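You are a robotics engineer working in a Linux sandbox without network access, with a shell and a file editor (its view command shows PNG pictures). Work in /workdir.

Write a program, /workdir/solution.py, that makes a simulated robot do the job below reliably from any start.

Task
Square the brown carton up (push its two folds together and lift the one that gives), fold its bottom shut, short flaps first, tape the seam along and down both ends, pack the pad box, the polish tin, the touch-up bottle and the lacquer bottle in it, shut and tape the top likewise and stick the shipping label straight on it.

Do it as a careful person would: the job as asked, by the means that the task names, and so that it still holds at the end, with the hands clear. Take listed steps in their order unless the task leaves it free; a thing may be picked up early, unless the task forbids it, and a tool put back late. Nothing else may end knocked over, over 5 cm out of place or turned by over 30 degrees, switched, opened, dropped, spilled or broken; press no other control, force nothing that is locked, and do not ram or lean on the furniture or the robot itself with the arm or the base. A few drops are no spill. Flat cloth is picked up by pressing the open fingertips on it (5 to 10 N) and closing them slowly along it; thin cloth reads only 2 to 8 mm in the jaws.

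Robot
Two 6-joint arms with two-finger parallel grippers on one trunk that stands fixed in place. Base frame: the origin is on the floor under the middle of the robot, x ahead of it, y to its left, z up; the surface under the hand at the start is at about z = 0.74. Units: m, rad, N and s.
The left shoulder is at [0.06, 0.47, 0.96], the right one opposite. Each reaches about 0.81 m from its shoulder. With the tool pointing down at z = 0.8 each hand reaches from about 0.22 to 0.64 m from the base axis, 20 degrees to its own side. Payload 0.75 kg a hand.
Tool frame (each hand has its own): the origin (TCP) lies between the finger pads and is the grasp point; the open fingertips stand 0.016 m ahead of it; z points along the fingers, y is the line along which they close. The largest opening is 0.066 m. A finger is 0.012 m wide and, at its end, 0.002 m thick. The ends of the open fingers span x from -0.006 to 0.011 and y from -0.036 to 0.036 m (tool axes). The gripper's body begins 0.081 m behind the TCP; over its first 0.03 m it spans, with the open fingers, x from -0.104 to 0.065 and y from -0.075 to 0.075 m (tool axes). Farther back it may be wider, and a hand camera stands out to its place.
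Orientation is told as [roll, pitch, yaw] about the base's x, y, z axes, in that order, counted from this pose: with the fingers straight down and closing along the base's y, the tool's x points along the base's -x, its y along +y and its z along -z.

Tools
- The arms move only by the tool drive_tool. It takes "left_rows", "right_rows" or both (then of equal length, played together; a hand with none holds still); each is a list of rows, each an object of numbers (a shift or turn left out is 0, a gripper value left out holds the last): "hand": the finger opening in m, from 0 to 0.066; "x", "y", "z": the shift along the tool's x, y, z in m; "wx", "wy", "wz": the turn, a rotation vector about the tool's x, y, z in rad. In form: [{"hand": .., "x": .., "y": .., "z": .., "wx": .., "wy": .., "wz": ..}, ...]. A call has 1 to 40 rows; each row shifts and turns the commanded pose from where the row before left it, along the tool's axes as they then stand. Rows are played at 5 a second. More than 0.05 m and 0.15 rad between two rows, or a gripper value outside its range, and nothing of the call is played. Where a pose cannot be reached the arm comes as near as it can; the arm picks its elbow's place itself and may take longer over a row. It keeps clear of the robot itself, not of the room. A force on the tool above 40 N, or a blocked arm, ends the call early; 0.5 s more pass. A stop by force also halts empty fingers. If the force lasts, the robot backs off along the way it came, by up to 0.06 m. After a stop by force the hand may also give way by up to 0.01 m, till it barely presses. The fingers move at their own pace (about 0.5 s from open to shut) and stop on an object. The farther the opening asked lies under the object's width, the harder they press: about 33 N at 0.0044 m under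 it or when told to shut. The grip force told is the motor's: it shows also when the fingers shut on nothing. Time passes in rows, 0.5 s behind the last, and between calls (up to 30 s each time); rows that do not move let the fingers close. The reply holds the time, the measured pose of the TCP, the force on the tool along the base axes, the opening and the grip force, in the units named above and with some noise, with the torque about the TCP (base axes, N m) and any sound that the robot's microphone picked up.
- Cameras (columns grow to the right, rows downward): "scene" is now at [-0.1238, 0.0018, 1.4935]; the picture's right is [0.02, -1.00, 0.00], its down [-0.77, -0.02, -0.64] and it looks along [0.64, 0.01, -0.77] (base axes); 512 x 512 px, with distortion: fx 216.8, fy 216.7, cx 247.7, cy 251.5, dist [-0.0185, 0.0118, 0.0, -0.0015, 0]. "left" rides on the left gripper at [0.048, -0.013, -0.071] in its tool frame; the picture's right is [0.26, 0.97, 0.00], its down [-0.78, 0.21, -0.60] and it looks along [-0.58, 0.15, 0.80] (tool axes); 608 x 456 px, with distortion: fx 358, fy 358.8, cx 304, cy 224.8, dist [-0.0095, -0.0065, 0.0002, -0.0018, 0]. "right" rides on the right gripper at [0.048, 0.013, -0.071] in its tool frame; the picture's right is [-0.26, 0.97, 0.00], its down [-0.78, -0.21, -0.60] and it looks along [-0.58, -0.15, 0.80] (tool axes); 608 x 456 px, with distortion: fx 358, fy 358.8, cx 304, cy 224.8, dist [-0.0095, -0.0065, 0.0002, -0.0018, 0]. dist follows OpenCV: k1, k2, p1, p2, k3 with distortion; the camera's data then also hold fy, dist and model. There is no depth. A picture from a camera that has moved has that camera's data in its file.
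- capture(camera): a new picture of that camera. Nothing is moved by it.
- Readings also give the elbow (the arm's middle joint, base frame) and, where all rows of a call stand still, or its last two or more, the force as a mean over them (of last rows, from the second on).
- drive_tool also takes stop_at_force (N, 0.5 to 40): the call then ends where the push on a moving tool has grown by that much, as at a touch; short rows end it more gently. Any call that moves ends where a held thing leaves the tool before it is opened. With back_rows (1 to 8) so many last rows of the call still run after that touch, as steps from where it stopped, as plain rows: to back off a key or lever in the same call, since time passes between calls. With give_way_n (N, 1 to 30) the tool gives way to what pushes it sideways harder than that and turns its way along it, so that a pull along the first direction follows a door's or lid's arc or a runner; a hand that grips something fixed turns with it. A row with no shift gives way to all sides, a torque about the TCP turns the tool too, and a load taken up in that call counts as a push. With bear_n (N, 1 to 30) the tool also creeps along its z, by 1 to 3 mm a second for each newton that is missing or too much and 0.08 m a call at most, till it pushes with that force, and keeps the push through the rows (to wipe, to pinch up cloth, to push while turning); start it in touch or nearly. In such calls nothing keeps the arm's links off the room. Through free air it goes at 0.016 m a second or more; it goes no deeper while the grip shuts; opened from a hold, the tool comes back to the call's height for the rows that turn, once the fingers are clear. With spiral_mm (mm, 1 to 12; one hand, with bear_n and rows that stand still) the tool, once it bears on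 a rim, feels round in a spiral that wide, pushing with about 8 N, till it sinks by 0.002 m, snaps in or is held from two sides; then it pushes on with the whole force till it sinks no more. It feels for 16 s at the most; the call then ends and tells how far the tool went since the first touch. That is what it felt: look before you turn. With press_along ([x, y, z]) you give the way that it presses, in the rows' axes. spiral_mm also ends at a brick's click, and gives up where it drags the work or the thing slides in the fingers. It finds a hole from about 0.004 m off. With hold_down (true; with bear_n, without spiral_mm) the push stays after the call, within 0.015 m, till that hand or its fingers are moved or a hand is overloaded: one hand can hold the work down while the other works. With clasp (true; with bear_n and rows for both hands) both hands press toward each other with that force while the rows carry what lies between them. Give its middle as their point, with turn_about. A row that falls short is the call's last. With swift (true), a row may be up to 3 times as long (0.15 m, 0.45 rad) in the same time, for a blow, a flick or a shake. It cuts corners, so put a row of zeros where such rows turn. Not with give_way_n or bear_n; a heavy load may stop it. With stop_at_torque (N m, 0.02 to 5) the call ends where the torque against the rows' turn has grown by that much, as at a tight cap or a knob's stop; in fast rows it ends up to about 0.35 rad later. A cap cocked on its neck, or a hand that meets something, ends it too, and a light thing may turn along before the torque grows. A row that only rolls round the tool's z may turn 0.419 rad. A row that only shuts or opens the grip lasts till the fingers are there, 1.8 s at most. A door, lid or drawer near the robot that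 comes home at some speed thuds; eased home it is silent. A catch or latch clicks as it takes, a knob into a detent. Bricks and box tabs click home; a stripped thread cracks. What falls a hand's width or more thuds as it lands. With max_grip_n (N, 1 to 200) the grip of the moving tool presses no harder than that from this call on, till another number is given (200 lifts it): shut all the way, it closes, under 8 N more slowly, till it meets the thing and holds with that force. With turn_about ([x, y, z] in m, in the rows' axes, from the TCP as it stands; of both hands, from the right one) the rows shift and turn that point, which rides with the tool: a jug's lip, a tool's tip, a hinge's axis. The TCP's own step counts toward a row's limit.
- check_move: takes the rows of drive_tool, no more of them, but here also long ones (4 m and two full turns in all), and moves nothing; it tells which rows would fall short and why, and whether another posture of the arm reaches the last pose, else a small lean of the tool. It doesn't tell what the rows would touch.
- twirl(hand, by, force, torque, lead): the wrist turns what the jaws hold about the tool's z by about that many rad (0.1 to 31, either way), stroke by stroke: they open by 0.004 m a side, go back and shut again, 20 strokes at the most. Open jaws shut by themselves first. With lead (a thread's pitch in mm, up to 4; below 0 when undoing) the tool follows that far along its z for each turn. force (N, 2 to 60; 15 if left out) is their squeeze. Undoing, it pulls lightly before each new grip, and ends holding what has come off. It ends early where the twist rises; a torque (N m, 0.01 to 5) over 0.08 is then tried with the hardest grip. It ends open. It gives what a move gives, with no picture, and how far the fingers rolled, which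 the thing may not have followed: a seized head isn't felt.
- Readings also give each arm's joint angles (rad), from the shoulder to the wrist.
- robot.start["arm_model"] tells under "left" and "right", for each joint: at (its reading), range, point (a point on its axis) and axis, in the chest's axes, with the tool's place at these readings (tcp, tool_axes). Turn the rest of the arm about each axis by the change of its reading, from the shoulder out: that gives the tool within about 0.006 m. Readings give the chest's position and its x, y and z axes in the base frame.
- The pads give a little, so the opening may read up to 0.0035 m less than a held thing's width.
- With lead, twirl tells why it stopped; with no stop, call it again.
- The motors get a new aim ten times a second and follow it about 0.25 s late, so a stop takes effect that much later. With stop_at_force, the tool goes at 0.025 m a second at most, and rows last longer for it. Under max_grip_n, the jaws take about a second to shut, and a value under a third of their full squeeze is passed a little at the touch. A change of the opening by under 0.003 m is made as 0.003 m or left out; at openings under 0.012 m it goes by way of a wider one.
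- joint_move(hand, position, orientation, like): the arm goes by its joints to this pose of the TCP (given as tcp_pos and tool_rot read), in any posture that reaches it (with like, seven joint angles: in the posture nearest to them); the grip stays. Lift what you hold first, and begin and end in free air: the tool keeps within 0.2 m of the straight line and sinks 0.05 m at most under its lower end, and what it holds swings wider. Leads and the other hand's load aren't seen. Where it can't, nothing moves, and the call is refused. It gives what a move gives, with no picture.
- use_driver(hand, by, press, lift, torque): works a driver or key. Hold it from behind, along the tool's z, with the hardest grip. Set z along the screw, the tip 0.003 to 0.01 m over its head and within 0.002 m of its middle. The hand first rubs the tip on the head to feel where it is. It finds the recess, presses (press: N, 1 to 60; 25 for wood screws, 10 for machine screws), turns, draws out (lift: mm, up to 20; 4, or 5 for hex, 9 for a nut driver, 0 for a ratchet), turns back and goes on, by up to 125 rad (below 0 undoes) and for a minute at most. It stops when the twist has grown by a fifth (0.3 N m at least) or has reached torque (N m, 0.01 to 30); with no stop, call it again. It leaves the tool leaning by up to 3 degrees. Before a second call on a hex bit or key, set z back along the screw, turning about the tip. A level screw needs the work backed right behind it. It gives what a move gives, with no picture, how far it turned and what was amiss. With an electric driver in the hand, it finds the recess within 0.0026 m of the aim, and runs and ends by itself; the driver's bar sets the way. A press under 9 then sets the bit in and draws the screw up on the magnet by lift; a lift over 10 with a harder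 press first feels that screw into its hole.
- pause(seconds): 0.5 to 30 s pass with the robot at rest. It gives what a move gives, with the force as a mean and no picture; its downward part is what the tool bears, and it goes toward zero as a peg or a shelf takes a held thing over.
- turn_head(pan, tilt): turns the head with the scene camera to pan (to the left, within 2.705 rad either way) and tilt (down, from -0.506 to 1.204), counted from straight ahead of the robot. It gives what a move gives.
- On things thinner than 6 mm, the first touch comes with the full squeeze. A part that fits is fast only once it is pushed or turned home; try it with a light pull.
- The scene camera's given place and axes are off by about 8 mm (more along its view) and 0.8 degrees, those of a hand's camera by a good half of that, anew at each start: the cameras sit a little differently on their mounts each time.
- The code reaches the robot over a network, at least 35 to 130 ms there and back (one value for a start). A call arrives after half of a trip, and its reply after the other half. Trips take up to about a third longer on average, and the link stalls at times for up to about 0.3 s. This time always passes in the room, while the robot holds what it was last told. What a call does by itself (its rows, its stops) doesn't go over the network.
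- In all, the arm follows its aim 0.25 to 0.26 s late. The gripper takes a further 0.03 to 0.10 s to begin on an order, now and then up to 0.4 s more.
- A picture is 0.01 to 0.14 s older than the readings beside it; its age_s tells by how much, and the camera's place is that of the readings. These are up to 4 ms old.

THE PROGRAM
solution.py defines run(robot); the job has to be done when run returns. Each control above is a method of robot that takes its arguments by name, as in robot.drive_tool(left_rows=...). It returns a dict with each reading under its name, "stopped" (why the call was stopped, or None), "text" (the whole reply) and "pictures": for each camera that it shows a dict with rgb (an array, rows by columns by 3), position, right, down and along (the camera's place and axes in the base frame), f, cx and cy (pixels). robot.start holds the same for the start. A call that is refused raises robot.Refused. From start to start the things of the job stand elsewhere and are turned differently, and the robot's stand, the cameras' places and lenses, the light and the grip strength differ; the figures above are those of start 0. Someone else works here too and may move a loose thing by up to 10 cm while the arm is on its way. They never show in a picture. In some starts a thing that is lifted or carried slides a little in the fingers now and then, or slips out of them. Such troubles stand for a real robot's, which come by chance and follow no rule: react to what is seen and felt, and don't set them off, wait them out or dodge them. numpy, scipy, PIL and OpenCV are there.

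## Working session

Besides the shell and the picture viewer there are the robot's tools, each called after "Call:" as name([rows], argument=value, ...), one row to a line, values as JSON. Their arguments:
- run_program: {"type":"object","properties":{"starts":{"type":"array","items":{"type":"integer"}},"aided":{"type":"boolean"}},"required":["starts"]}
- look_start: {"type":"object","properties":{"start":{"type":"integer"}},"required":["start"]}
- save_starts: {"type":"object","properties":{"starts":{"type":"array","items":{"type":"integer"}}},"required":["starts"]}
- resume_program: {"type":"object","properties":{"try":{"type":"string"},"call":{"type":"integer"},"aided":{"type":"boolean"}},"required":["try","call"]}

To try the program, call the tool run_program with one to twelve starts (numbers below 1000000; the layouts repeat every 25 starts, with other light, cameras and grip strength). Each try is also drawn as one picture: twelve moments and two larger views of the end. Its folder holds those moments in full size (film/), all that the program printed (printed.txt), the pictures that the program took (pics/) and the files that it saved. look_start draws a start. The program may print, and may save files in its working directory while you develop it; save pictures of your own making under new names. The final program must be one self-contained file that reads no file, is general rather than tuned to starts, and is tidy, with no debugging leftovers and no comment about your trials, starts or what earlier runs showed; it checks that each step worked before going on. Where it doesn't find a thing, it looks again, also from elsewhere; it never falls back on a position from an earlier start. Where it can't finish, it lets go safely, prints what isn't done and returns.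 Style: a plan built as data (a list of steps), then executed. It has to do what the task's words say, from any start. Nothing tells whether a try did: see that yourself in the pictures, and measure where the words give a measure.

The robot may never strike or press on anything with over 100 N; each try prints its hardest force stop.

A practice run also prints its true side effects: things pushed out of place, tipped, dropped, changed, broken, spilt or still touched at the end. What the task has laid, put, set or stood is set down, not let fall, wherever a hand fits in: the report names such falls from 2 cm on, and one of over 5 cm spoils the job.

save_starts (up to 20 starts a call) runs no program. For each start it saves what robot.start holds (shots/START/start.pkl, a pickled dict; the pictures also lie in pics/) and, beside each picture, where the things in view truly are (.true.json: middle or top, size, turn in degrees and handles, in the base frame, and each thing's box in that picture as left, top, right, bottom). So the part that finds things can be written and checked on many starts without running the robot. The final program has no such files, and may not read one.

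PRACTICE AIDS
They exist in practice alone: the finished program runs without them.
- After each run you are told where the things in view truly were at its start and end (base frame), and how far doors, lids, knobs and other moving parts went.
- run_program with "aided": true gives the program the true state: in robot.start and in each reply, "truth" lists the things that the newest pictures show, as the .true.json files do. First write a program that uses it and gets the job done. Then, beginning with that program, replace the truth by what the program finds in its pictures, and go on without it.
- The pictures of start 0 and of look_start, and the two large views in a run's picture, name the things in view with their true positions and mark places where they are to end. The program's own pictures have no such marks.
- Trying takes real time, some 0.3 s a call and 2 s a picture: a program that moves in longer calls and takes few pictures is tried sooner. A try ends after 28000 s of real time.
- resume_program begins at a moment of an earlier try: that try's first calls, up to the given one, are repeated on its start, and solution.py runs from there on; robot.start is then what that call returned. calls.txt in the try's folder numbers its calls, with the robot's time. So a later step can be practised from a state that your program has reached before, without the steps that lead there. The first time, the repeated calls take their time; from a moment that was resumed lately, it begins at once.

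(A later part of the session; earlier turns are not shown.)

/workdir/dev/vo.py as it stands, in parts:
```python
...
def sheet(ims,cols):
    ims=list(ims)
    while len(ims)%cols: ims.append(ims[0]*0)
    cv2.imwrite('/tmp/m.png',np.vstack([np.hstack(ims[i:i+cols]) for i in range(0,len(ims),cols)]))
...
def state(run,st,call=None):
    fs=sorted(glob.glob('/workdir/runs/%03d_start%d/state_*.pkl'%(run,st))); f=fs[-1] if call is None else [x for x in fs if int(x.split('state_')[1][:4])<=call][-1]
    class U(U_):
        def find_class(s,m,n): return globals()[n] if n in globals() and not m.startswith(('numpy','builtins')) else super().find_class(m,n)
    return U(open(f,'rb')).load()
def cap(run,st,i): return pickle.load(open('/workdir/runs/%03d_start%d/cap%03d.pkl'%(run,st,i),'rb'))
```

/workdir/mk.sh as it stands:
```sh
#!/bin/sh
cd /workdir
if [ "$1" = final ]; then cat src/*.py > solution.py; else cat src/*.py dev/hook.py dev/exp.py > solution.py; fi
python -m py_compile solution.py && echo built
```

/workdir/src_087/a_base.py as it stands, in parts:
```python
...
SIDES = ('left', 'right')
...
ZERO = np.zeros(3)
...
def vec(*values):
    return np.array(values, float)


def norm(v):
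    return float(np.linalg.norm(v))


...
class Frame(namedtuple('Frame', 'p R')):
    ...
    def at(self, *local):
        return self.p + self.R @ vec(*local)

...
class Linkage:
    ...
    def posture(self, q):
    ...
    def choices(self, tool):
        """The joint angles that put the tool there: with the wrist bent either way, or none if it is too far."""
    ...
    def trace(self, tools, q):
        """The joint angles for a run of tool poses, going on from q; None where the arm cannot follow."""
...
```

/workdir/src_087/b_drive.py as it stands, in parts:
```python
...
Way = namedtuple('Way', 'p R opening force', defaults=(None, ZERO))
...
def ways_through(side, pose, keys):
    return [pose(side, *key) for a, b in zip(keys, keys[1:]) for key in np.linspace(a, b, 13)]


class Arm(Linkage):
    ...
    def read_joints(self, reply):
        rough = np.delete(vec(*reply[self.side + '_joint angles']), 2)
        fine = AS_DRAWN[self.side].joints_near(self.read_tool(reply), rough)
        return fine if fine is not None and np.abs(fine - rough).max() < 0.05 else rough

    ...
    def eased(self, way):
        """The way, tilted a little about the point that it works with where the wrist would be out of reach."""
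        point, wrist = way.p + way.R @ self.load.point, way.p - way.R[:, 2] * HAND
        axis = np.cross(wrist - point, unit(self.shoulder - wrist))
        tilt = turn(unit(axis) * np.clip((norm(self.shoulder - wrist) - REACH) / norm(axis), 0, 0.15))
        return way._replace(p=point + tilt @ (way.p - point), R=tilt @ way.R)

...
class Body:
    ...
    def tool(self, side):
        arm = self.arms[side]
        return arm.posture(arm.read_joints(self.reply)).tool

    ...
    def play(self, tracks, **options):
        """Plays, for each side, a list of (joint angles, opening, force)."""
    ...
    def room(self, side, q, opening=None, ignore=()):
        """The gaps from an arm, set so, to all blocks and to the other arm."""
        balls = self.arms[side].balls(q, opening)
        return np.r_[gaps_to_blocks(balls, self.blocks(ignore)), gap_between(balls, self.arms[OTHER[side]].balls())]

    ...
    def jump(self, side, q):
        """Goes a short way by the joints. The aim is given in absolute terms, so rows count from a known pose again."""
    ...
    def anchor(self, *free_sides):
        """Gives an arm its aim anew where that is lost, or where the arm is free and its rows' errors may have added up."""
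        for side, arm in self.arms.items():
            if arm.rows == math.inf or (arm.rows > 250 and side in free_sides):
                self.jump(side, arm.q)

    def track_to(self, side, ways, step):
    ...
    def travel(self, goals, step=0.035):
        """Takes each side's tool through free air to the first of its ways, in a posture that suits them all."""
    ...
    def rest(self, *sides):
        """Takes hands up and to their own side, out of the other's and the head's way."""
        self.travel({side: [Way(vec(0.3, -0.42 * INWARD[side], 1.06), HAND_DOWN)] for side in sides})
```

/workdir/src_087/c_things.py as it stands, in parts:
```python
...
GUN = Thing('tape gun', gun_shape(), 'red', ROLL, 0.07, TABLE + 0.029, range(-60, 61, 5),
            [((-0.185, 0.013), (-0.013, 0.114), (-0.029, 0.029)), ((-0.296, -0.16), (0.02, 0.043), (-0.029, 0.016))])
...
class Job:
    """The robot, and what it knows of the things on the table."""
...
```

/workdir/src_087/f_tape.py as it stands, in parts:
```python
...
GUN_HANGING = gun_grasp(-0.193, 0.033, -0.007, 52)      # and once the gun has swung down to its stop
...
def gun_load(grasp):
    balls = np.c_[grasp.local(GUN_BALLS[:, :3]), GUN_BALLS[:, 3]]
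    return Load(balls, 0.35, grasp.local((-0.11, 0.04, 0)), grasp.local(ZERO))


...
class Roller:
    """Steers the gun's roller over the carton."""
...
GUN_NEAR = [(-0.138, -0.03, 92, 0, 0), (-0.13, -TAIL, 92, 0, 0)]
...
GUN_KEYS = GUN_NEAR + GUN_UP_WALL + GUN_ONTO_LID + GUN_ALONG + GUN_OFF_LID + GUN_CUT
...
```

```bash
cd /workdir && cat > /tmp/r4.py <<'EOF'
exec(open('/workdir/dev/vo.py').read())
job,_=state(87,56,737); b=job.body; print(job.carton.p,job.carton.yaw,{k:a.errors for k,a in b.arms.items()})
d=cap(87,56,203); arm=b.arms['left']; arm.q=arm.read_joints(d['rep']); b.arms['right'].q=b.arms['right'].read_joints(d['rep']); print(arm.q)
job.held['left']=GUN,GUN_HANGING; arm.load=gun_load(GUN_HANGING); arm.opening=.02; del b.things[GUN.name]
r=Roller(job,GUN_NEAR[0]); ways=[arm.eased(w) for w in ways_through('left',r.pose,GUN_KEYS)]
for q in arm.choices(ways[0]): tr=arm.trace(ways,q); print(q, tr and min(map(leeway,tr)))
tr=b.track_to('left',ways,.035); names=['table','deck','foot','foot','post']+[k for k,bs in b.things.items() for _ in bs]+['arm']
for i,(q,_,_) in enumerate(tr):
    g=b.room('left',q); P=arm.posture(q); gun=P.tool*GUN_HANGING.inverse
    print(i+1,q,'tcp',P.tool.p,'gun',gun.at(-.1415,.0505,0),names[g.argmin()],'%.3f'%g.min())
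import json
print(sorted(os.listdir('/workdir/runs/087_start56/pics'))[-12:])
EOF
python /tmp/r4.py | cut -c1-200; cat runs/087_start56/pics/806_left.json | head -c 900
```

```text
[ 0.351  -0.0338  0.8425] 44.22510860688474 {'left': array([ 0.0079,  0.0055, -0.0008,  0.0011, -0.0311,  0.0239, -0.0005,  0.0018,  0.0011]), 'right': array([-0.0045, -0.0031, -0.0042,  0.0186, -0.00
[ 0.334   0.1784  1.5381 -0.0444  1.2912 -2.9218]
[ 1.4197  0.8048  0.6271 -0.4279  1.2206  0.6479] 0.22237055460830296
[ 1.4197  0.8048  0.6271  2.7137 -1.1584 -2.4937] None
1 [ 0.375   0.2037  1.4939 -0.0587  1.2769 -2.7918] tcp [0.4874 0.3113 1.0071] gun [0.5315 0.3273 0.9786] backdrop 0.053
2 [ 0.4159  0.229   1.4497 -0.073   1.2626 -2.6618] tcp [0.4945 0.2904 1.0111] gun [0.5381 0.3093 0.9836] backdrop 0.044
3 [ 0.4569  0.2543  1.4054 -0.0873  1.2483 -2.5319] tcp [0.5004 0.2688 1.0152] gun [0.5432 0.2903 0.9884] backdrop 0.038
4 [ 0.4979  0.2796  1.3612 -0.1016  1.234  -2.4019] tcp [0.505  0.2465 1.0194] gun [0.5467 0.2703 0.993 ] backdrop 0.034
5 [ 0.5388  0.3049  1.317  -0.1158  1.2197 -2.2719] tcp [0.5083 0.2236 1.0237] gun [0.5487 0.2495 0.9973] backdrop 0.032
6 [ 0.5798  0.3301  1.2728 -0.1301  1.2053 -2.1419] tcp [0.5101 0.2002 1.0281] gun [0.5491 0.2278 1.0012] backdrop 0.032
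7 [ 0.6208  0.3554  1.2286 -0.1444  1.191  -2.0119] tcp [0.5105 0.1763 1.0326] gun [0.5479 0.2054 1.0049] backdrop 0.034
8 [ 0.6617  0.3807  1.1844 -0.1587  1.1767 -1.8819] tcp [0.5094 0.1521 1.0371] gun [0.5451 0.1822 1.0083] backdrop 0.038
9 [ 0.7027  0.406   1.1401 -0.173   1.1624 -1.7519] tcp [0.5067 0.1278 1.0417] gun [0.5406 0.1584 1.0114] backdrop 0.043
10 [ 0.7437  0.4313  1.0959 -0.1872  1.1481 -1.622 ] tcp [0.5026 0.1033 1.0463] gun [0.5346 0.1341 1.0142] backdrop 0.050
11 [ 0.7846  0.4566  1.0517 -0.2015  1.1337 -1.492 ] tcp [0.4969 0.0787 1.051 ] gun [0.527  0.1093 1.0168] backdrop 0.058
12 [ 0.8256  0.4819  1.0075 -0.2158  1.1194 -1.362 ] tcp [0.4896 0.0543 1.0558] gun [0.5178 0.084  1.0193] backdrop 0.067
13 [ 0.8666  0.5072  0.9633 -0.2301  1.1051 -1.232 ] tcp [0.4808 0.0301 1.0606] gun [0.507  0.0585 1.0217] backdrop 0.079
14 [ 0.9075  0.5324  0.919  -0.2444  1.0908 -1.102 ] tcp [0.4704 0.0062 1.0655] gun [0.4945 0.0327 1.024 ] carton 0.078
15 [ 0.9485  0.5577  0.8748 -0.2586  1.0765 -0.972 ] tcp [ 0.4585 -0.0174  1.0704] gun [0.4805 0.0068 1.0264] carton 0.061
16 [ 0.9895  0.583   0.8306 -0.2729  1.0622 -0.842 ] tcp [ 0.4451 -0.0404  1.0753] gun [ 0.4649 -0.019   1.0289] carton 0.053
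17 [ 1.0304  0.6083  0.7864 -0.2872  1.0478 -0.712 ] tcp [ 0.4302 -0.0628  1.0803] gun [ 0.4478 -0.0447  1.0316] carton 0.054
18 [ 1.0714  0.6336  0.7422 -0.3015  1.0335 -0.5821] tcp [ 0.4138 -0.0844  1.0853] gun [ 0.4291 -0.0701  1.0346] carton 0.056
19 [ 1.1124  0.6589  0.698  -0.3158  1.0192 -0.4521] tcp [ 0.396  -0.1053  1.0903] gun [ 0.4088 -0.0951  1.0379] carton 0.060
20 [ 1.1533  0.6842  0.6537 -0.33    1.0049 -0.3221] tcp [ 0.3769 -0.1253  1.0953] gun [ 0.3871 -0.1195  1.0417] carton 0.064
21 [ 1.1943  0.7095  0.6095 -0.3443  0.9906 -0.1921] tcp [ 0.3565 -0.1442  1.1004] gun [ 0.3639 -0.1432  1.046 ] carton 0.064
22 [ 1.2353  0.7348  0.5653 -0.3586  0.9762 -0.0621] tcp [ 0.3348 -0.1621  1.1054] gun [ 0.3393 -0.1659  1.0509] carton 0.063
23 [ 1.2762  0.76    0.5211 -0.3729  0.9619  0.0679] tcp [ 0.312  -0.1788  1.1104] gun [ 0.3134 -0.1875  1.0563] carton 0.062
24 [ 1.3172  0.7853  0.4769 -0.3872  0.9476  0.1979] tcp [ 0.2881 -0.1942  1.1154] gun [ 0.2862 -0.2078  1.0624] carton 0.062
25 [ 1.3582  0.8106  0.4327 -0.4014  0.9333  0.3278] tcp [ 0.2631 -0.2083  1.1205] gun [ 0.2579 -0.2267  1.0691] carton 0.073
26 [ 1.3992  0.8359  0.3884 -0.4157  0.919   0.4578] tcp [ 0.2373 -0.221   1.1254] gun [ 0.2286 -0.244   1.0764] foot 0.078
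27 [ 1.4401  0.8612  0.3442 -0.43    0.9047  0.5878] tcp [ 0.2106 -0.2323  1.1304] gun [ 0.1984 -0.2595  1.0844] foot 0.075
28 [ 1.4811  0.8865  0.3    -0.4443  0.8903  0.7178] tcp [ 0.1831 -0.242   1.1353] gun [ 0.1674 -0.2731  1.0929] foot 0.062
29 [ 1.4688  0.8701  0.3654 -0.441   0.9564  0.7038] tcp [ 0.1942 -0.2317  1.107 ] gun [ 0.1788 -0.2583  1.0615] deck 0.074
30 [ 1.4565  0.8538  0.4308 -0.4377  1.0224  0.6899] tcp [ 0.2043 -0.2184  1.0797] gun [ 0.1892 -0.2401  1.0317] deck 0.049
31 [ 1.4442  0.8375  0.4963 -0.4345  1.0885  0.6759] tcp [ 0.2135 -0.2023  1.0539] gun [ 0.1982 -0.219   1.0039] deck 0.033
32 [ 1.432   0.8212  0.5617 -0.4312  1.1545  0.6619] tcp [ 0.2216 -0.1837  1.0296] gun [ 0.206  -0.195   0.9783] deck 0.022
33 [ 1.4197  0.8048  0.6271 -0.4279  1.2206  0.6479] tcp [ 0.2286 -0.1628  1.0072] gun [ 0.2124 -0.1687  0.9552] carton 0.017
['782_left.json', '782_left.png', '783_right.json', '783_right.png', '787_left.json', '787_left.png', '790_left.json', '790_left.png', '793_left.json', '793_left.png', '806_left.json', '806_left.png']
{"position": [0.5138, 0.3416, 1.0805], "right": [0.1337, -0.9908, 0.0217], "down": [-0.8713, -0.1072, 0.479], "along": [-0.4723, -0.083, -0.8775], "f": 358.0, "cx": 304.0, "cy": 224.8, "fy": 358.8, "dist": [-0.0095, -0.0065, 0.0002, -0.0018, 0], "model": "radial", "age_s": 0.025}
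```

View /workdir/runs/087_start56/film/11_1581s.png

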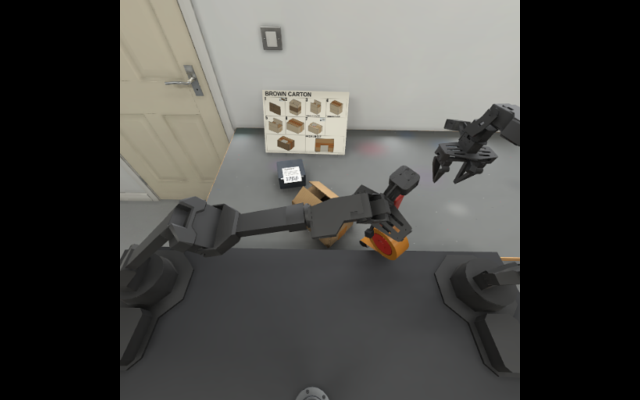

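```bash
cd /workdir && cat > dev/exp.py <<'EOF'
def run(robot):
    job = Job(robot); b = job.body; b.rest(*SIDES); arm = b.arms['left']
    for base in ([1.42, 0.8048, 0.6271, -0.43, 1.2, 0.65], [0.3, 0.9, 0.63, 0.0, 1.0, 0.0]):
        q0 = vec(*base)
        b.travel({'left': [Way(*arm.posture(q0).tool)]})
        for step in (0.02, 0.06):
            for e in list(np.arange(0.63, 0.27, -step)) + list(np.arange(0.33, 0.64, step)):
                q = q0 + (0, (0.63 - e) * 0.25, e - 0.63, 0, e - 0.63, 0)
                try: b.play({'left': [(q, None, ZERO)]})
                except Failure as f: print('FAIL', f); b.anchor()
                r = b.reply
                if step == 0.06 or round(e * 100) % 4 == 1: print('%.2f read %.3f' % (e, arm.read_joints(r)[2]), r['left_ft_force'], '%.0f' % norm(r['left_ft_force']))
        for n in (4, 2):
            es = list(np.linspace(0.63, 0.3, 3 * n)) + list(np.linspace(0.3, 0.63, n + 1))
            try: b.play({'left': [(q0 + (0, (0.63 - e) * 0.25, e - 0.63, 0, e - 0.63, 0), None, ZERO) for e in es]}); print('through', n)
            except Failure as f: print('FAIL', n, f, arm.q); b.anchor(); b.jump('left', q0)
EOF
./mk.sh
```

```text
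built
```

Call:
run_program(starts=[56], aided=true)

```text
start 56: the program ran to its end; ended at 107 s after 101 calls; force stops 0; side effects: none; picture: runs/088_start56/film.png
truly, at the start (base frame, m): brown carton middle [0.295, 0.073, 0.742], turned -77.0 degrees; pad box middle [0.577, -0.075, 0.754], turned -78.0 degrees; brown carton inside top [0.252, 0.062, 0.813], turned -77.0 degrees; polish tin middle [0.518, -0.169, 0.753], turned 170.0 degrees; touch-up bottle middle [0.585, -0.263, 0.777], turned -125.0 degrees; lacquer bottle middle [0.496, -0.049, 0.777], turned -3.0 degrees; shipping label middle [0.537, 0.104, 0.815], turned -78.0 degrees; brown carton back wall middle [0.328, -0.063, 0.751], turned to 178.0 degrees (shut 90.0, open 0.0); brown carton back bottom flap middle [0.244, -0.083, 0.751], turned to 0.0 degrees (shut 90.0, open 0.0); brown carton back top flap middle [0.412, -0.043, 0.751], turned to 0.0 degrees (shut 90.0, open 0.0); brown carton left wall middle [0.288, 0.102, 0.748], turned to 2.0 degrees (shut 90.0, open 0.0); brown carton left top flap middle [0.369, 0.121, 0.748], turned to 0.0 degrees (shut 90.0, open 0.0); brown carton front top flap middle [0.379, 0.093, 0.742], turned to 0.0 degrees (shut 90.0, open 0.0); brown carton left bottom flap middle [0.208, 0.083, 0.748], turned to 0.0 degrees (shut 90.0, open 0.0); brown carton front bottom flap middle [0.211, 0.053, 0.742], turned to 0.0 degrees (shut 90.0, open 0.0); label feeder middle [0.574, 0.111, 0.777], turned -78.0 degrees
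truly, at the end (base frame, m): brown carton middle [0.295, 0.073, 0.742], turned -77.0 degrees; pad box middle [0.577, -0.075, 0.754], turned -78.0 degrees; brown carton inside top [0.252, 0.062, 0.813], turned -77.0 degrees; polish tin middle [0.518, -0.169, 0.753], turned 170.0 degrees; touch-up bottle middle [0.585, -0.263, 0.777], turned -125.0 degrees; lacquer bottle middle [0.496, -0.049, 0.777], turned -3.0 degrees; shipping label middle [0.537, 0.104, 0.815], turned -78.0 degrees; red tape gun middle [0.522, 0.345, 0.769], turned -5.0 degrees; label feeder middle [0.574, 0.111, 0.777], turned -78.0 degrees; carton leaflet middle [0.859, 0.054, 0.873], turned -91.0 degrees; light switch rocker middle [0.984, 0.2, 1.193], turned to 7.0 degrees (shut -7.0, open 7.0); brown carton left top flap middle [0.369, 0.121, 0.748], turned to 0.0 degrees (shut 90.0, open 0.0); brown carton front top flap middle [0.379, 0.093, 0.742], turned to 0.0 degrees (shut 90.0, open 0.0)
truly, parts that move: brown carton back wall turns from 90 (shut) to 0 (open) degrees: 178 at the start, 178 to 178 on the way, 178 at the end; brown carton back bottom flap turns from 90 (shut) to 0 (open) degrees: 0 at the start, 0 to 0 on the way, 0 at the end; brown carton back top flap turns from 90 (shut) to 0 (open) degrees: 0 at the start, 0 to 0 on the way, 0 at the end; brown carton left wall turns from 90 (shut) to 0 (open) degrees: 2 at the start, 2 to 2 on the way, 2 at the end; brown carton left top flap turns from 90 (shut) to 0 (open) degrees: 0 at the start, 0 to 0 on the way, 0 at the end; brown carton front top flap turns from 90 (shut) to 0 (open) degrees: 0 at the start, 0 to 0 on the way, 0 at the end; brown carton left bottom flap turns from 90 (shut) to 0 (open) degrees: 0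 at the start, 0 to 0 on the way, 0 at the end; brown carton front bottom flap turns from 90 (shut) to 0 (open) degrees: 0 at the start, 0 to 0 on the way, 0 at the end
0.61 read 0.600 [-3.3, 22.9, -4.7] 24
0.57 read 0.569 [-3.8, 23.3, -5.4] 24
0.53 read 0.523 [-0.4, 0.8, 1.4] 2
0.49 read 0.492 [-2.2, 17.8, -4.8] 19
0.45 read 0.443 [-2.5, 17.1, -3.0] 18
0.41 read 0.379 [0.3, -5.0, 2.8] 6
0.37 read 0.346 [-0.2, 12.3, -3.9] 13
0.33 read 0.347 [-0.4, 2.3, -4.3] 5
0.29 read 0.286 [0.1, -1.9, 2.3] 3
0.33 read 0.359 [1.0, -7.0, -4.5] 8
0.37 read 0.414 [3.2, -27.5, 4.6] 28
0.41 read 0.426 [0.1, 4.1, -3.9] 6
0.45 read 0.433 [2.0, -13.9, 3.5] 14
0.49 read 0.490 [2.8, -25.8, 5.6] 27
0.53 read 0.521 [2.0, -12.5, -2.0] 13
0.57 read 0.556 [0.4, -1.4, -4.0] 4
0.61 read 0.613 [4.9, -25.9, 3.9] 27
0.63 read 0.624 [4.2, -27.1, 4.6] 28
0.57 read 0.567 [-3.2, 22.7, -5.2] 24
0.51 read 0.495 [0.9, -4.7, 3.0] 6
0.45 read 0.460 [-3.7, 20.6, -4.3] 21
0.39 read 0.407 [1.1, -2.9, 3.1] 4
0.33 read 0.384 [-1.5, 9.5, -4.0] 10
0.33 read 0.397 [-1.2, 9.3, -4.3] 10
0.39 read 0.418 [3.3, -26.0, 3.5] 26
0.45 read 0.492 [4.0, -28.9, 4.3] 29
0.51 read 0.515 [1.9, -20.8, 4.9] 21
0.57 read 0.593 [3.8, -29.8, 4.4] 30
0.63 read 0.644 [3.4, -23.4, 2.2] 24
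through 4
through 2
0.61 read 0.606 [-20.5, 6.8, -1.8] 22
0.57 read 0.576 [-19.5, 6.4, -2.7] 21
0.53 read 0.547 [-7.8, 1.5, -0.2] 8
0.49 read 0.503 [-14.5, 5.3, -2.2] 16
0.45 read 0.459 [-21.9, 6.8, -3.6] 23
0.41 read 0.444 [-2.9, 1.5, -0.1] 3
0.37 read 0.380 [-16.1, 6.1, -2.3] 17
0.33 read 0.363 [5.7, -2.0, 3.1] 7
0.29 read 0.330 [-5.6, 1.7, -1.2] 6
0.33 read 0.371 [-0.9, 0.3, -3.9] 4
0.37 read 0.394 [4.7, -0.9, -6.4] 8
0.41 read 0.457 [14.5, -3.8, -1.7] 15
0.45 read 0.496 [21.2, -6.7, -0.8] 22
0.49 read 0.520 [25.9, -8.4, 2.6] 27
0.53 read 0.533 [0.6, -0.1, -2.3] 2
0.57 read 0.586 [27.4, -8.2, 1.9] 29
0.61 read 0.616 [27.9, -8.0, 2.4] 29
0.63 read 0.643 [29.2, -8.5, 2.0] 30
0.57 read 0.564 [-0.5, -0.5, 2.1] 2
0.51 read 0.505 [-21.9, 6.8, -3.4] 23
0.45 read 0.410 [-15.9, 4.9, -0.9] 17
0.39 read 0.380 [-14.1, 5.2, -3.3] 15
0.33 read 0.375 [-3.6, 1.8, -4.1] 6
0.33 read 0.371 [-5.9, 1.6, -4.3] 7
0.39 read 0.423 [24.5, -8.1, 1.0] 26
0.45 read 0.507 [16.8, -6.3, -2.0] 18
0.51 read 0.538 [27.0, -8.8, 1.1] 28
0.57 read 0.587 [28.8, -9.0, 1.1] 30
0.63 read 0.657 [16.5, -4.3, -2.1] 17
through 4
through 2
```

```bash
cd /workdir && cat > /tmp/r5.py <<'EOF'
exec(open('/workdir/dev/vo.py').read())
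job,_=state(87,61,376); b=job.body; print(job.carton.p,job.carton.yaw)
d=cap(87,61,108); arm=b.arms['left']; arm.q=arm.read_joints(d['rep']); b.arms['right'].q=b.arms['right'].read_joints(d['rep']); print(arm.q)
job.held['left']=GUN,GUN_HANGING; arm.load=gun_load(GUN_HANGING); arm.opening=.02; del b.things[GUN.name]
r=Roller(job,GUN_NEAR[0]); ways=[arm.eased(w) for w in ways_through('left',r.pose,GUN_KEYS)]
tr=b.track_to('left',ways,.035); names=['table','deck','foot','foot','post']+[k for k,bs in b.things.items() for _ in bs]+['arm']
for i,(q,_,_) in enumerate([(arm.q,0,0)]+tr):
    g=b.room('left',q); P=arm.posture(q); gun=P.tool*GUN_HANGING.inverse
    if i<8 or i%3==0: print(i,q,'tcp',P.tool.p,'com',gun.at(-.11,.04,0),'roller',gun.p,names[g.argmin()],'%.3f'%g.min())
ims=[cv2.resize(np.ascontiguousarray(cap(87,61,i)['pic']['rgb'][:,:,::-1]),(608,456)) for i in (107,108,109,112,114,116)]
sheet(ims,3)
EOF
python /tmp/r5.py | cut -c1-200
```

```text
[0.3422 0.0137 0.9115] 42.173684629606996
[ 0.6513 -0.0603  1.8363 -0.0818  1.227  -2.4387]
0 [ 0.6513 -0.0603  1.8363 -0.0818  1.227  -2.4387] tcp [0.357  0.2702 1.0038] com [0.4227 0.2796 0.953 ] roller [0.5052 0.2426 0.8786] label 0.066
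1 [ 0.6899 -0.0488  1.7864 -0.0869  1.2174 -2.3289] tcp [0.3611 0.2499 1.0161] com [0.4281 0.2614 0.9675] roller [0.5158 0.2268 0.8981] label 0.067
2 [ 0.7286 -0.0372  1.7366 -0.0919  1.2079 -2.2191] tcp [0.3637 0.2293 1.0289] com [0.4315 0.2428 0.982 ] roller [0.5237 0.2107 0.9175] label 0.077
3 [ 0.7672 -0.0256  1.6868 -0.097   1.1983 -2.1093] tcp [0.3647 0.2086 1.0422] com [0.4329 0.2239 0.9964] roller [0.529  0.1944 0.9365] carton 0.078
4 [ 0.8058 -0.014   1.637  -0.1021  1.1888 -1.9996] tcp [0.3641 0.1879 1.0559] com [0.4324 0.2047 1.0107] roller [0.5317 0.1778 0.9549] carton 0.072
5 [ 0.8444 -0.0025  1.5872 -0.1072  1.1792 -1.8898] tcp [0.362  0.1672 1.07  ] com [0.43   0.1853 1.0249] roller [0.5319 0.1611 0.9727] carton 0.070
6 [ 0.8831  0.0091  1.5373 -0.1123  1.1696 -1.78  ] tcp [0.3583 0.1468 1.0845] com [0.4258 0.1658 1.039 ] roller [0.5297 0.1442 0.9896] carton 0.070
7 [ 0.9217  0.0207  1.4875 -0.1173  1.1601 -1.6702] tcp [0.3531 0.1268 1.0994] com [0.4198 0.1462 1.0528] roller [0.5252 0.1272 1.0057] carton 0.062
9 [ 0.9989  0.0438  1.3879 -0.1275  1.141  -1.4507] tcp [0.3382 0.0881 1.1301] com [0.4024 0.1072 1.0801] roller [0.5094 0.0926 1.0349] carton 0.059
12 [ 1.1148  0.0786  1.2384 -0.1427  1.1123 -1.1214] tcp [0.3056 0.0357 1.1783] com [0.364  0.0499 1.1203] roller [0.47   0.039  1.0718] carton 0.091
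15 [ 1.2307  0.1133  1.089  -0.158   1.0837 -0.792 ] tcp [ 0.262  -0.0079  1.2282] com [ 0.3118 -0.0037  1.1612] roller [ 0.4128 -0.0165  1.1033] carton 0.128
18 [ 1.3466  0.148   0.9395 -0.1732  1.055  -0.4627] tcp [ 0.21   -0.0402  1.279 ] com [ 0.2474 -0.0508  1.205 ] roller [ 0.3382 -0.0723  1.1344] foot 0.139
21 [ 1.4624  0.1827  0.79   -0.1885  1.0264 -0.1334] tcp [ 0.1523 -0.0597  1.3299] com [ 0.173  -0.0874  1.2538] roller [ 0.2473 -0.124   1.171 ] post 0.106
24 [ 1.5783  0.2175  0.6406 -0.2037  0.9977  0.196 ] tcp [ 0.092  -0.0655  1.3798] com [ 0.0923 -0.1095  1.3086] roller [ 0.1425 -0.165   1.2187] post 0.052
27 [ 1.5368  0.3044  0.7049 -0.2497  1.0485  0.3098] tcp [ 0.1243 -0.098   1.2968] com [ 0.1235 -0.1289  1.2192] roller [ 0.1718 -0.1617  1.1177] post 0.079
30 [ 1.4954  0.3912  0.7693 -0.2957  1.0993  0.4236] tcp [ 0.1586 -0.115   1.2127] com [ 0.1557 -0.1329  1.1311] roller [ 0.1999 -0.1419  1.0231] post 0.102
33 [ 1.4539  0.4781  0.8336 -0.3417  1.1501  0.5375] tcp [ 0.193  -0.1172  1.1298] com [ 0.1874 -0.1226  1.0466] roller [ 0.2252 -0.1081  0.9368] carton 0.046
```

View /tmp/m.png

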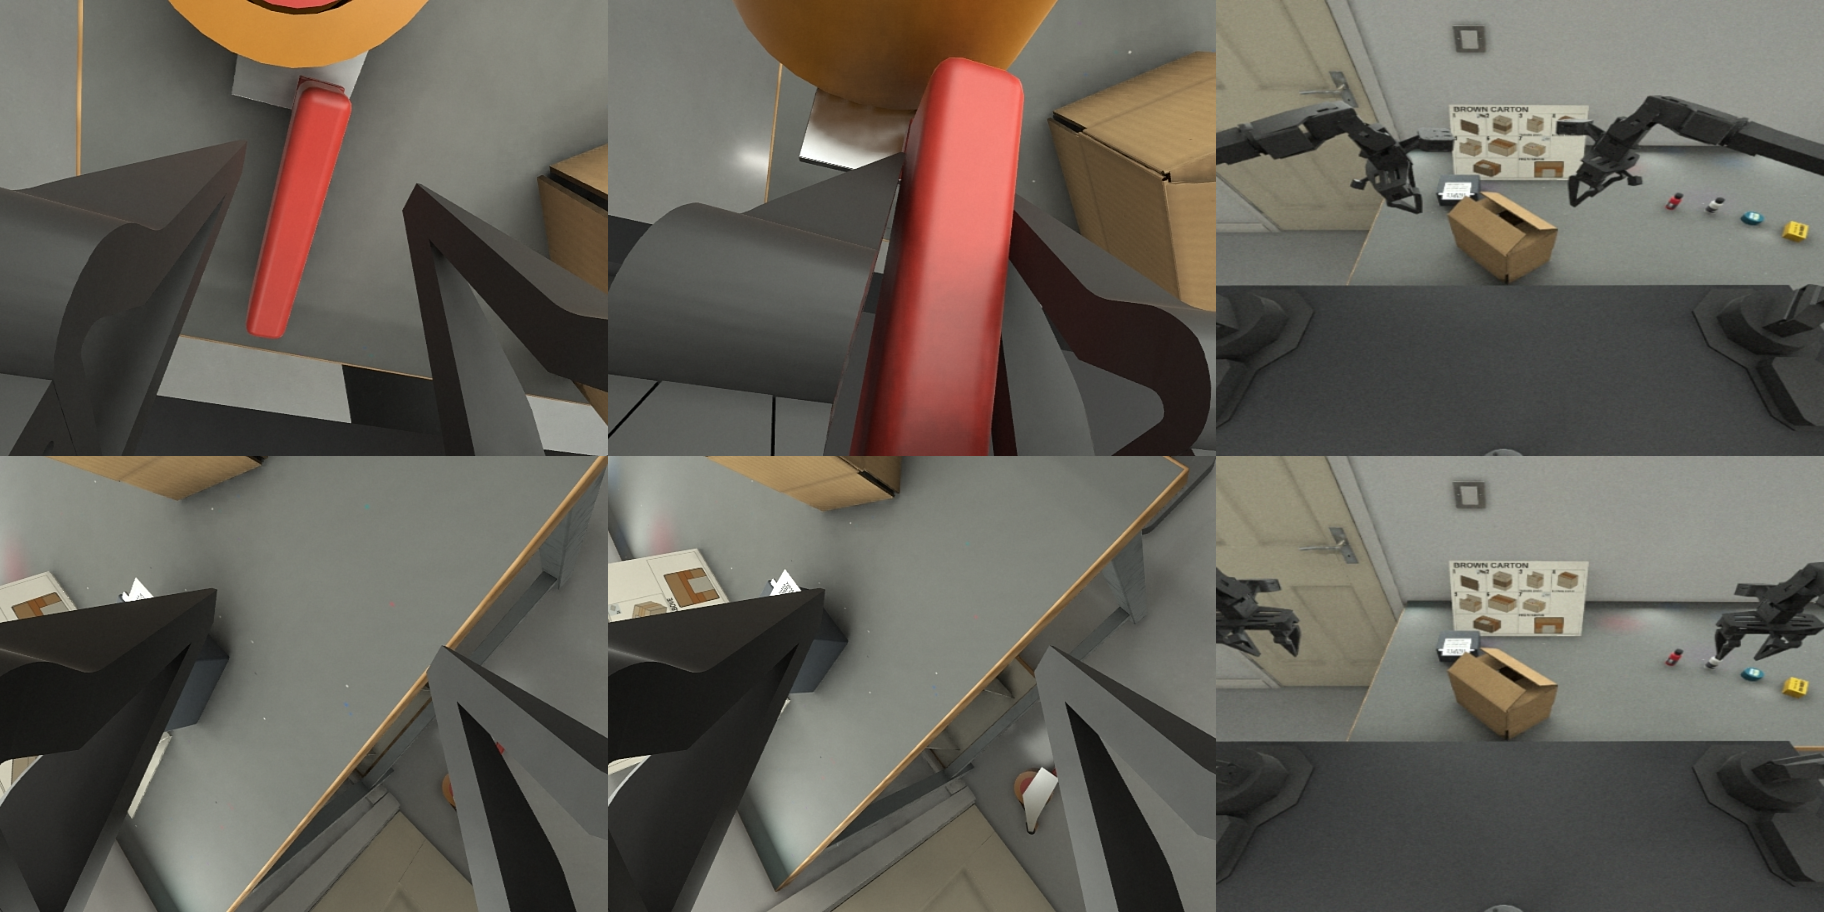

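```bash
cd /workdir && wc -l src/*.py && cat dev/exp.py && cat src/a_base.py
```

```text
   288 src/a_base.py
   328 src/b_drive.py
   363 src/c_see.py
   360 src/c_things.py
   182 src/d_flat.py
   251 src/e_box.py
   231 src/f_tape.py
   270 src/g_goods.py
   121 src/h_label.py
   123 src/i_plan.py
  2517 total
def run(robot):
    job = Job(robot); b = job.body; b.rest(*SIDES); arm = b.arms['left']
    for base in ([1.42, 0.8048, 0.6271, -0.43, 1.2, 0.65], [0.3, 0.9, 0.63, 0.0, 1.0, 0.0]):
        q0 = vec(*base)
        b.travel({'left': [Way(*arm.posture(q0).tool)]})
        for step in (0.02, 0.06):
            for e in list(np.arange(0.63, 0.27, -step)) + list(np.arange(0.33, 0.64, step)):
                q = q0 + (0, (0.63 - e) * 0.25, e - 0.63, 0, e - 0.63, 0)
                try: b.play({'left': [(q, None, ZERO)]})
                except Failure as f: print('FAIL', f); b.anchor()
                r = b.reply
                if step == 0.06 or round(e * 100) % 4 == 1: print('%.2f read %.3f' % (e, arm.read_joints(r)[2]), r['left_ft_force'], '%.0f' % norm(r['left_ft_force']))
        for n in (4, 2):
            es = list(np.linspace(0.63, 0.3, 3 * n)) + list(np.linspace(0.3, 0.63, n + 1))
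            try: b.play({'left': [(q0 + (0, (0.63 - e) * 0.25, e - 0.63, 0, e - 0.63, 0), None, ZERO) for e in es]}); print('through', n)
            except Failure as f: print('FAIL', n, f, arm.q); b.anchor(); b.jump('left', q0)
"""Makes up a flat carton, tapes it, packs it and labels it, with two arms and three cameras.

Lengths are in metres and forces in newtons. Joint angles are in radians, all other angles in degrees.
"""
import itertools
import math
from collections import namedtuple
from functools import partial

import cv2
import numpy as np
from scipy.optimize import least_squares
from scipy.spatial.transform import Rotation

SIDES = ('left', 'right')
OTHER = {'left': 'right', 'right': 'left'}
INWARD = {'left': -1.0, 'right': 1.0}       # the way along y from each arm to the robot's middle
TABLE, DECK = 0.74, 0.83                    # the heights of the table and of the robot's deck
WIDE = 0.066                                # the fingers' largest opening
ZERO = np.zeros(3)
UP = np.array([0.0, 0.0, 1.0])


class Failure(Exception):
    """A step did not do what it was meant to."""


def require(condition, complaint):
    if not condition:
        raise Failure(complaint)


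# ---------------------------------------------------------------- geometry

def vec(*values):
    return np.array(values, float)


def norm(v):
    return float(np.linalg.norm(v))


def unit(v):
    return np.asarray(v, float) / norm(v)


def sin(degrees):
    return math.sin(math.radians(degrees))


def cos(degrees):
    return math.cos(math.radians(degrees))


def heading(azimuth):
    return vec(cos(azimuth), sin(azimuth), 0)


def azimuth_of(v):
    return math.degrees(math.atan2(v[1], v[0]))


def wrap(degrees, period=360):
    return (degrees + period / 2) % period - period / 2


def rot_y(radians):
    c, s = math.cos(radians), math.sin(radians)
    return np.array([[c, 0, s], [0, 1, 0], [-s, 0, c]])


def rot_z(radians):
    c, s = math.cos(radians), math.sin(radians)
    return np.array([[c, -s, 0], [s, c, 0], [0, 0, 1]])


def yawed(degrees):
    return rot_z(math.radians(degrees))


def turn(rotation_vector):
    return cv2.Rodrigues(np.asarray(rotation_vector, float))[0]


def turn_about(axis, degrees):
    return turn(unit(axis) * math.radians(degrees))


def turn_between(first, second):
    """The rotation vector from one set of axes to another, in the first."""
    return Rotation.from_matrix(first.T @ second).as_rotvec()


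def axes_from(z, x):
    z = unit(z)
    x = unit(x - z * np.dot(x, z))
    return np.c_[x, np.cross(z, x), z]


def leaning(toward, lean):
    """Tool axes with the fingers down and pointing `lean` degrees toward a level direction.

    The bulky side of the hand (its -x) faces that direction too.
    """
    return axes_from(toward * sin(lean) - UP * cos(lean), -toward * cos(lean) - UP * sin(lean))


class Frame(namedtuple('Frame', 'p R')):
    """A place and three axes."""

    def at(self, *local):
        return self.p + self.R @ vec(*local)

    def place(self, points):
        return self.p + np.asarray(points, float) @ self.R.T

    def local(self, points):
        return (np.asarray(points, float) - self.p) @ self.R

    def __mul__(self, other):
        return Frame(self.place(other.p), self.R @ other.R)

    def moved(self, shift, angle=0.0):
        """Shifted along the base's axes and turned about the vertical."""
        return Frame(self.p + shift, yawed(angle) @ self.R)

    @property
    def is_upright(self):
        return self.R[2, 2] > 0.9

    @property
    def inverse(self):
        return Frame(self.local(ZERO), self.R.T)

    @property
    def yaw(self):
        return azimuth_of(self.R[:, 0])


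def level(x, y, z, yaw):
    return Frame(vec(x, y, z), yawed(yaw))


Block = namedtuple('Block', 'frame half')


def block(frame, xs, ys, zs):
    """The block that spans these ranges along a frame's axes."""
    span = np.array([xs, ys, zs], float)
    return Block(Frame(frame.place(span.mean(1)), frame.R), np.abs(span[:, 1] - span[:, 0]) / 2)


# ---------------------------------------------------------------- the arms' build

BASE = Frame(ZERO, np.eye(3))
HAND_DOWN = np.diag([-1.0, 1.0, -1.0])
SHOULDER = {'left': vec(0.06, 0.47, 0.96), 'right': vec(0.06, -0.47, 0.96)}
UPPER_ARM, ELBOW_OFFSET, FOREARM, HAND = math.hypot(0.3, 0.06), math.atan2(0.06, 0.3), 0.3, 0.1997
JOINT_LOW = vec(-3.054, -1.815, 0.3, -3.054, -1.8326, -3.054)     # the elbow is kept a little bent
JOINT_HIGH = vec(3.054, 1.2217, 3.1067, 3.054, 2.199, 3.054)
TIP = 0.016                                                     # the fingertips, ahead of the TCP
TIP_BACK, TIP_MIDDLE, TIP_FRONT = -0.005, 0.001, 0.008          # and their span along the tool's x

# How far a joint stays behind its aim: by friction, under the arm's weight, and under a torque.
FRICTION = vec(0.0022, 0.003, 0.006, 0.0035, 0.004, 0.0025)
FRICTION_BY_LOAD = vec(0, 0.0017, 0, 0, 0, 0)
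SAG = vec(0, 0.0031, 0.0026, 0.011, 0, 0)
STIFFNESS = vec(70, 420, 360, 60, 70, 12)

Posture = namedtuple('Posture', 'tool elbow wrist pivots axes')


def leeway(q):
    """How far the joints are from their ends; below zero where they cannot be set so."""
    return -1.0 if q is None else float(min((q - JOINT_LOW).min(), (JOINT_HIGH - q).min()))


class Linkage:
    """An arm's links. Joint angles are those that the motors read.

    Six of its nine errors are what the true angles exceed them by; the other three shift the whole arm.
    """

    def __init__(self, side, errors=np.zeros(9)):
        self.side, self.errors = side, errors

    @property
    def shoulder(self):
        return SHOULDER[self.side] + self.errors[6:]

    def posture(self, q):
        sign, shoulder, q = INWARD[self.side], self.shoulder, q + self.errors[:6]
        base = rot_z(sign * q[0])
        elbow = shoulder + base @ rot_y(q[1] + ELBOW_OFFSET)[:, 2] * UPPER_ARM
        forearm = base @ rot_y(q[1] + q[2]) @ rot_z(sign * q[3])
        wrist = elbow + forearm[:, 2] * FOREARM
        R = forearm @ rot_y(q[4]) @ rot_z(sign * q[5])
        axes = np.array([sign * UP, base[:, 1], base[:, 1], sign * forearm[:, 2], forearm[:, 1], sign * R[:, 2]])
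        pivots = np.array([shoulder, shoulder, elbow, wrist, wrist, wrist])
        return Posture(Frame(wrist + R[:, 2] * HAND, R), elbow, wrist, pivots, axes)

    def choices(self, tool):
        """The joint angles that put the tool there: with the wrist bent either way, or none if it is too far."""
        sign, reach = INWARD[self.side], tool.p - tool.R[:, 2] * HAND - self.shoulder
        bend = (reach @ reach - UPPER_ARM ** 2 - FOREARM ** 2) / (2 * UPPER_ARM * FOREARM)
        if abs(bend) > 1:
            return []
        bend = math.acos(bend)
        swing = math.atan2(reach[1], reach[0])
        slope = math.atan2(math.hypot(*reach[:2]), reach[2])
        slope -= math.atan2(FOREARM * math.sin(bend), UPPER_ARM + FOREARM * math.cos(bend))
        M = (rot_z(swing) @ rot_y(slope + bend)).T @ tool.R
        arm = sign * swing, slope - ELBOW_OFFSET, bend + ELBOW_OFFSET
        return [vec(*arm, sign * math.atan2(way * M[1, 2], way * M[0, 2]), way * math.acos(np.clip(M[2, 2], -1, 1)),
                    sign * math.atan2(way * M[2, 1], -way * M[2, 0])) - self.errors[:6] for way in (1, -1)]

    def most_leeway(self, tool):
        return max(map(leeway, self.choices(tool)), default=-1)

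    def joints_near(self, tool, q):
        return min(self.choices(tool), key=lambda choice: np.abs(choice - q).max(), default=None)

    def trace(self, tools, q):
        """The joint angles for a run of tool poses, going on from q; None where the arm cannot follow."""
        track = []
        for tool in tools:
            before, q = q, self.joints_near(tool, q)
            if leeway(q) <= 0 or np.abs(q - before).max() > 1.2:
                return None
            track.append(q)
        return track

    def best_track(self, tools):
        """The joint angles that suit a run of tool poses best, and their least leeway."""
        def merit(option):
            track, least = option
            return min(least, 0.25) - 0.02 * abs(track[0][3])

        tracks = filter(None, (self.trace(tools, q) for q in self.choices(tools[0])))
        return max(((track, min(map(leeway, track))) for track in tracks), key=merit, default=(None, -1.0))


AS_DRAWN = {side: Linkage(side) for side in SIDES}      # what the robot's own readings and aims go by


def joint_torques(arm_posture, point, force):
    return (np.cross(point - arm_posture.pivots, force) * arm_posture.axes).sum(1)


def weight_torques(arm_posture):
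    tool, elbow, wrist, pivots, _ = arm_posture
    links = ((0.8, pivots[0] + (elbow - pivots[0]) * 0.68), (0.32, elbow + (wrist - elbow) * 0.35),
             (0.41, elbow + (wrist - elbow) * 0.8), (0.12, tool.at(0, 0, -0.155)), (0.6, tool.at(-0.015, 0, -0.095)))
    return sum(joint_torques(arm_posture, middle, -9.81 * mass * UP) * (np.arange(6) <= last)
               for last, (mass, middle) in enumerate(links, 1))


def hand_balls(opening):
    """Balls (x, y, z, radius, in tool axes) that fill out the fingers, the gripper and its cameras."""
    finger = ((0.001, 0.002, 0.008, 0.008), (0.003, 0.005, -0.01, 0.012),
              (0.003, 0.01, -0.035, 0.018), (-0.002, 0.014, -0.065, 0.026))
    balls = [(x, way * (opening / 2 + y), z, radius) for way in (-1, 1) for x, y, z, radius in finger]
    balls += [(0, y, -0.099, 0.026) for y in (-0.056, -0.019, 0.019, 0.056)]
    balls += [(0.046, 0, -0.08, 0.026), (-0.08, 0, -0.106, 0.033), (-0.045, 0, -0.135, 0.03),
              (0, 0, -0.135, 0.04), (0, 0, -0.17, 0.038), (0, 0, -0.2, 0.042)]
    return np.array(balls)


def arm_balls(arm_posture, on_hand):
    """The balls of a whole arm in the base frame; `on_hand` are those that ride with the tool."""
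    tool, elbow, wrist, pivots, _ = arm_posture
    shares = np.linspace(0.16, 1, 6)[:, None]
    links = np.r_[wrist + (elbow - wrist) * shares, elbow + (pivots[0] - elbow) * shares[:3]]
    return np.r_[np.c_[tool.place(on_hand[:, :3]), on_hand[:, 3]], np.c_[links, np.full(len(links), 0.045)]]


def gaps_to_blocks(balls, blocks):
    """For each block, how far the nearest ball is from it."""
    middles, axes, halves = (np.array(part) for part in zip(*((b.frame.p, b.frame.R, b.half) for b in blocks)))
    over = np.abs((balls[None, :, :3] - middles[:, None]) @ axes) - halves[:, None]
    return (np.linalg.norm(np.maximum(over, 0), axis=2) + np.minimum(over.max(2), 0) - balls[:, 3]).min(1)


def gap_between(first, second):
    apart = np.linalg.norm(first[:, None, :3] - second[None, :, :3], axis=2)
    return (apart - first[:, None, 3] - second[None, :, 3]).min()
```

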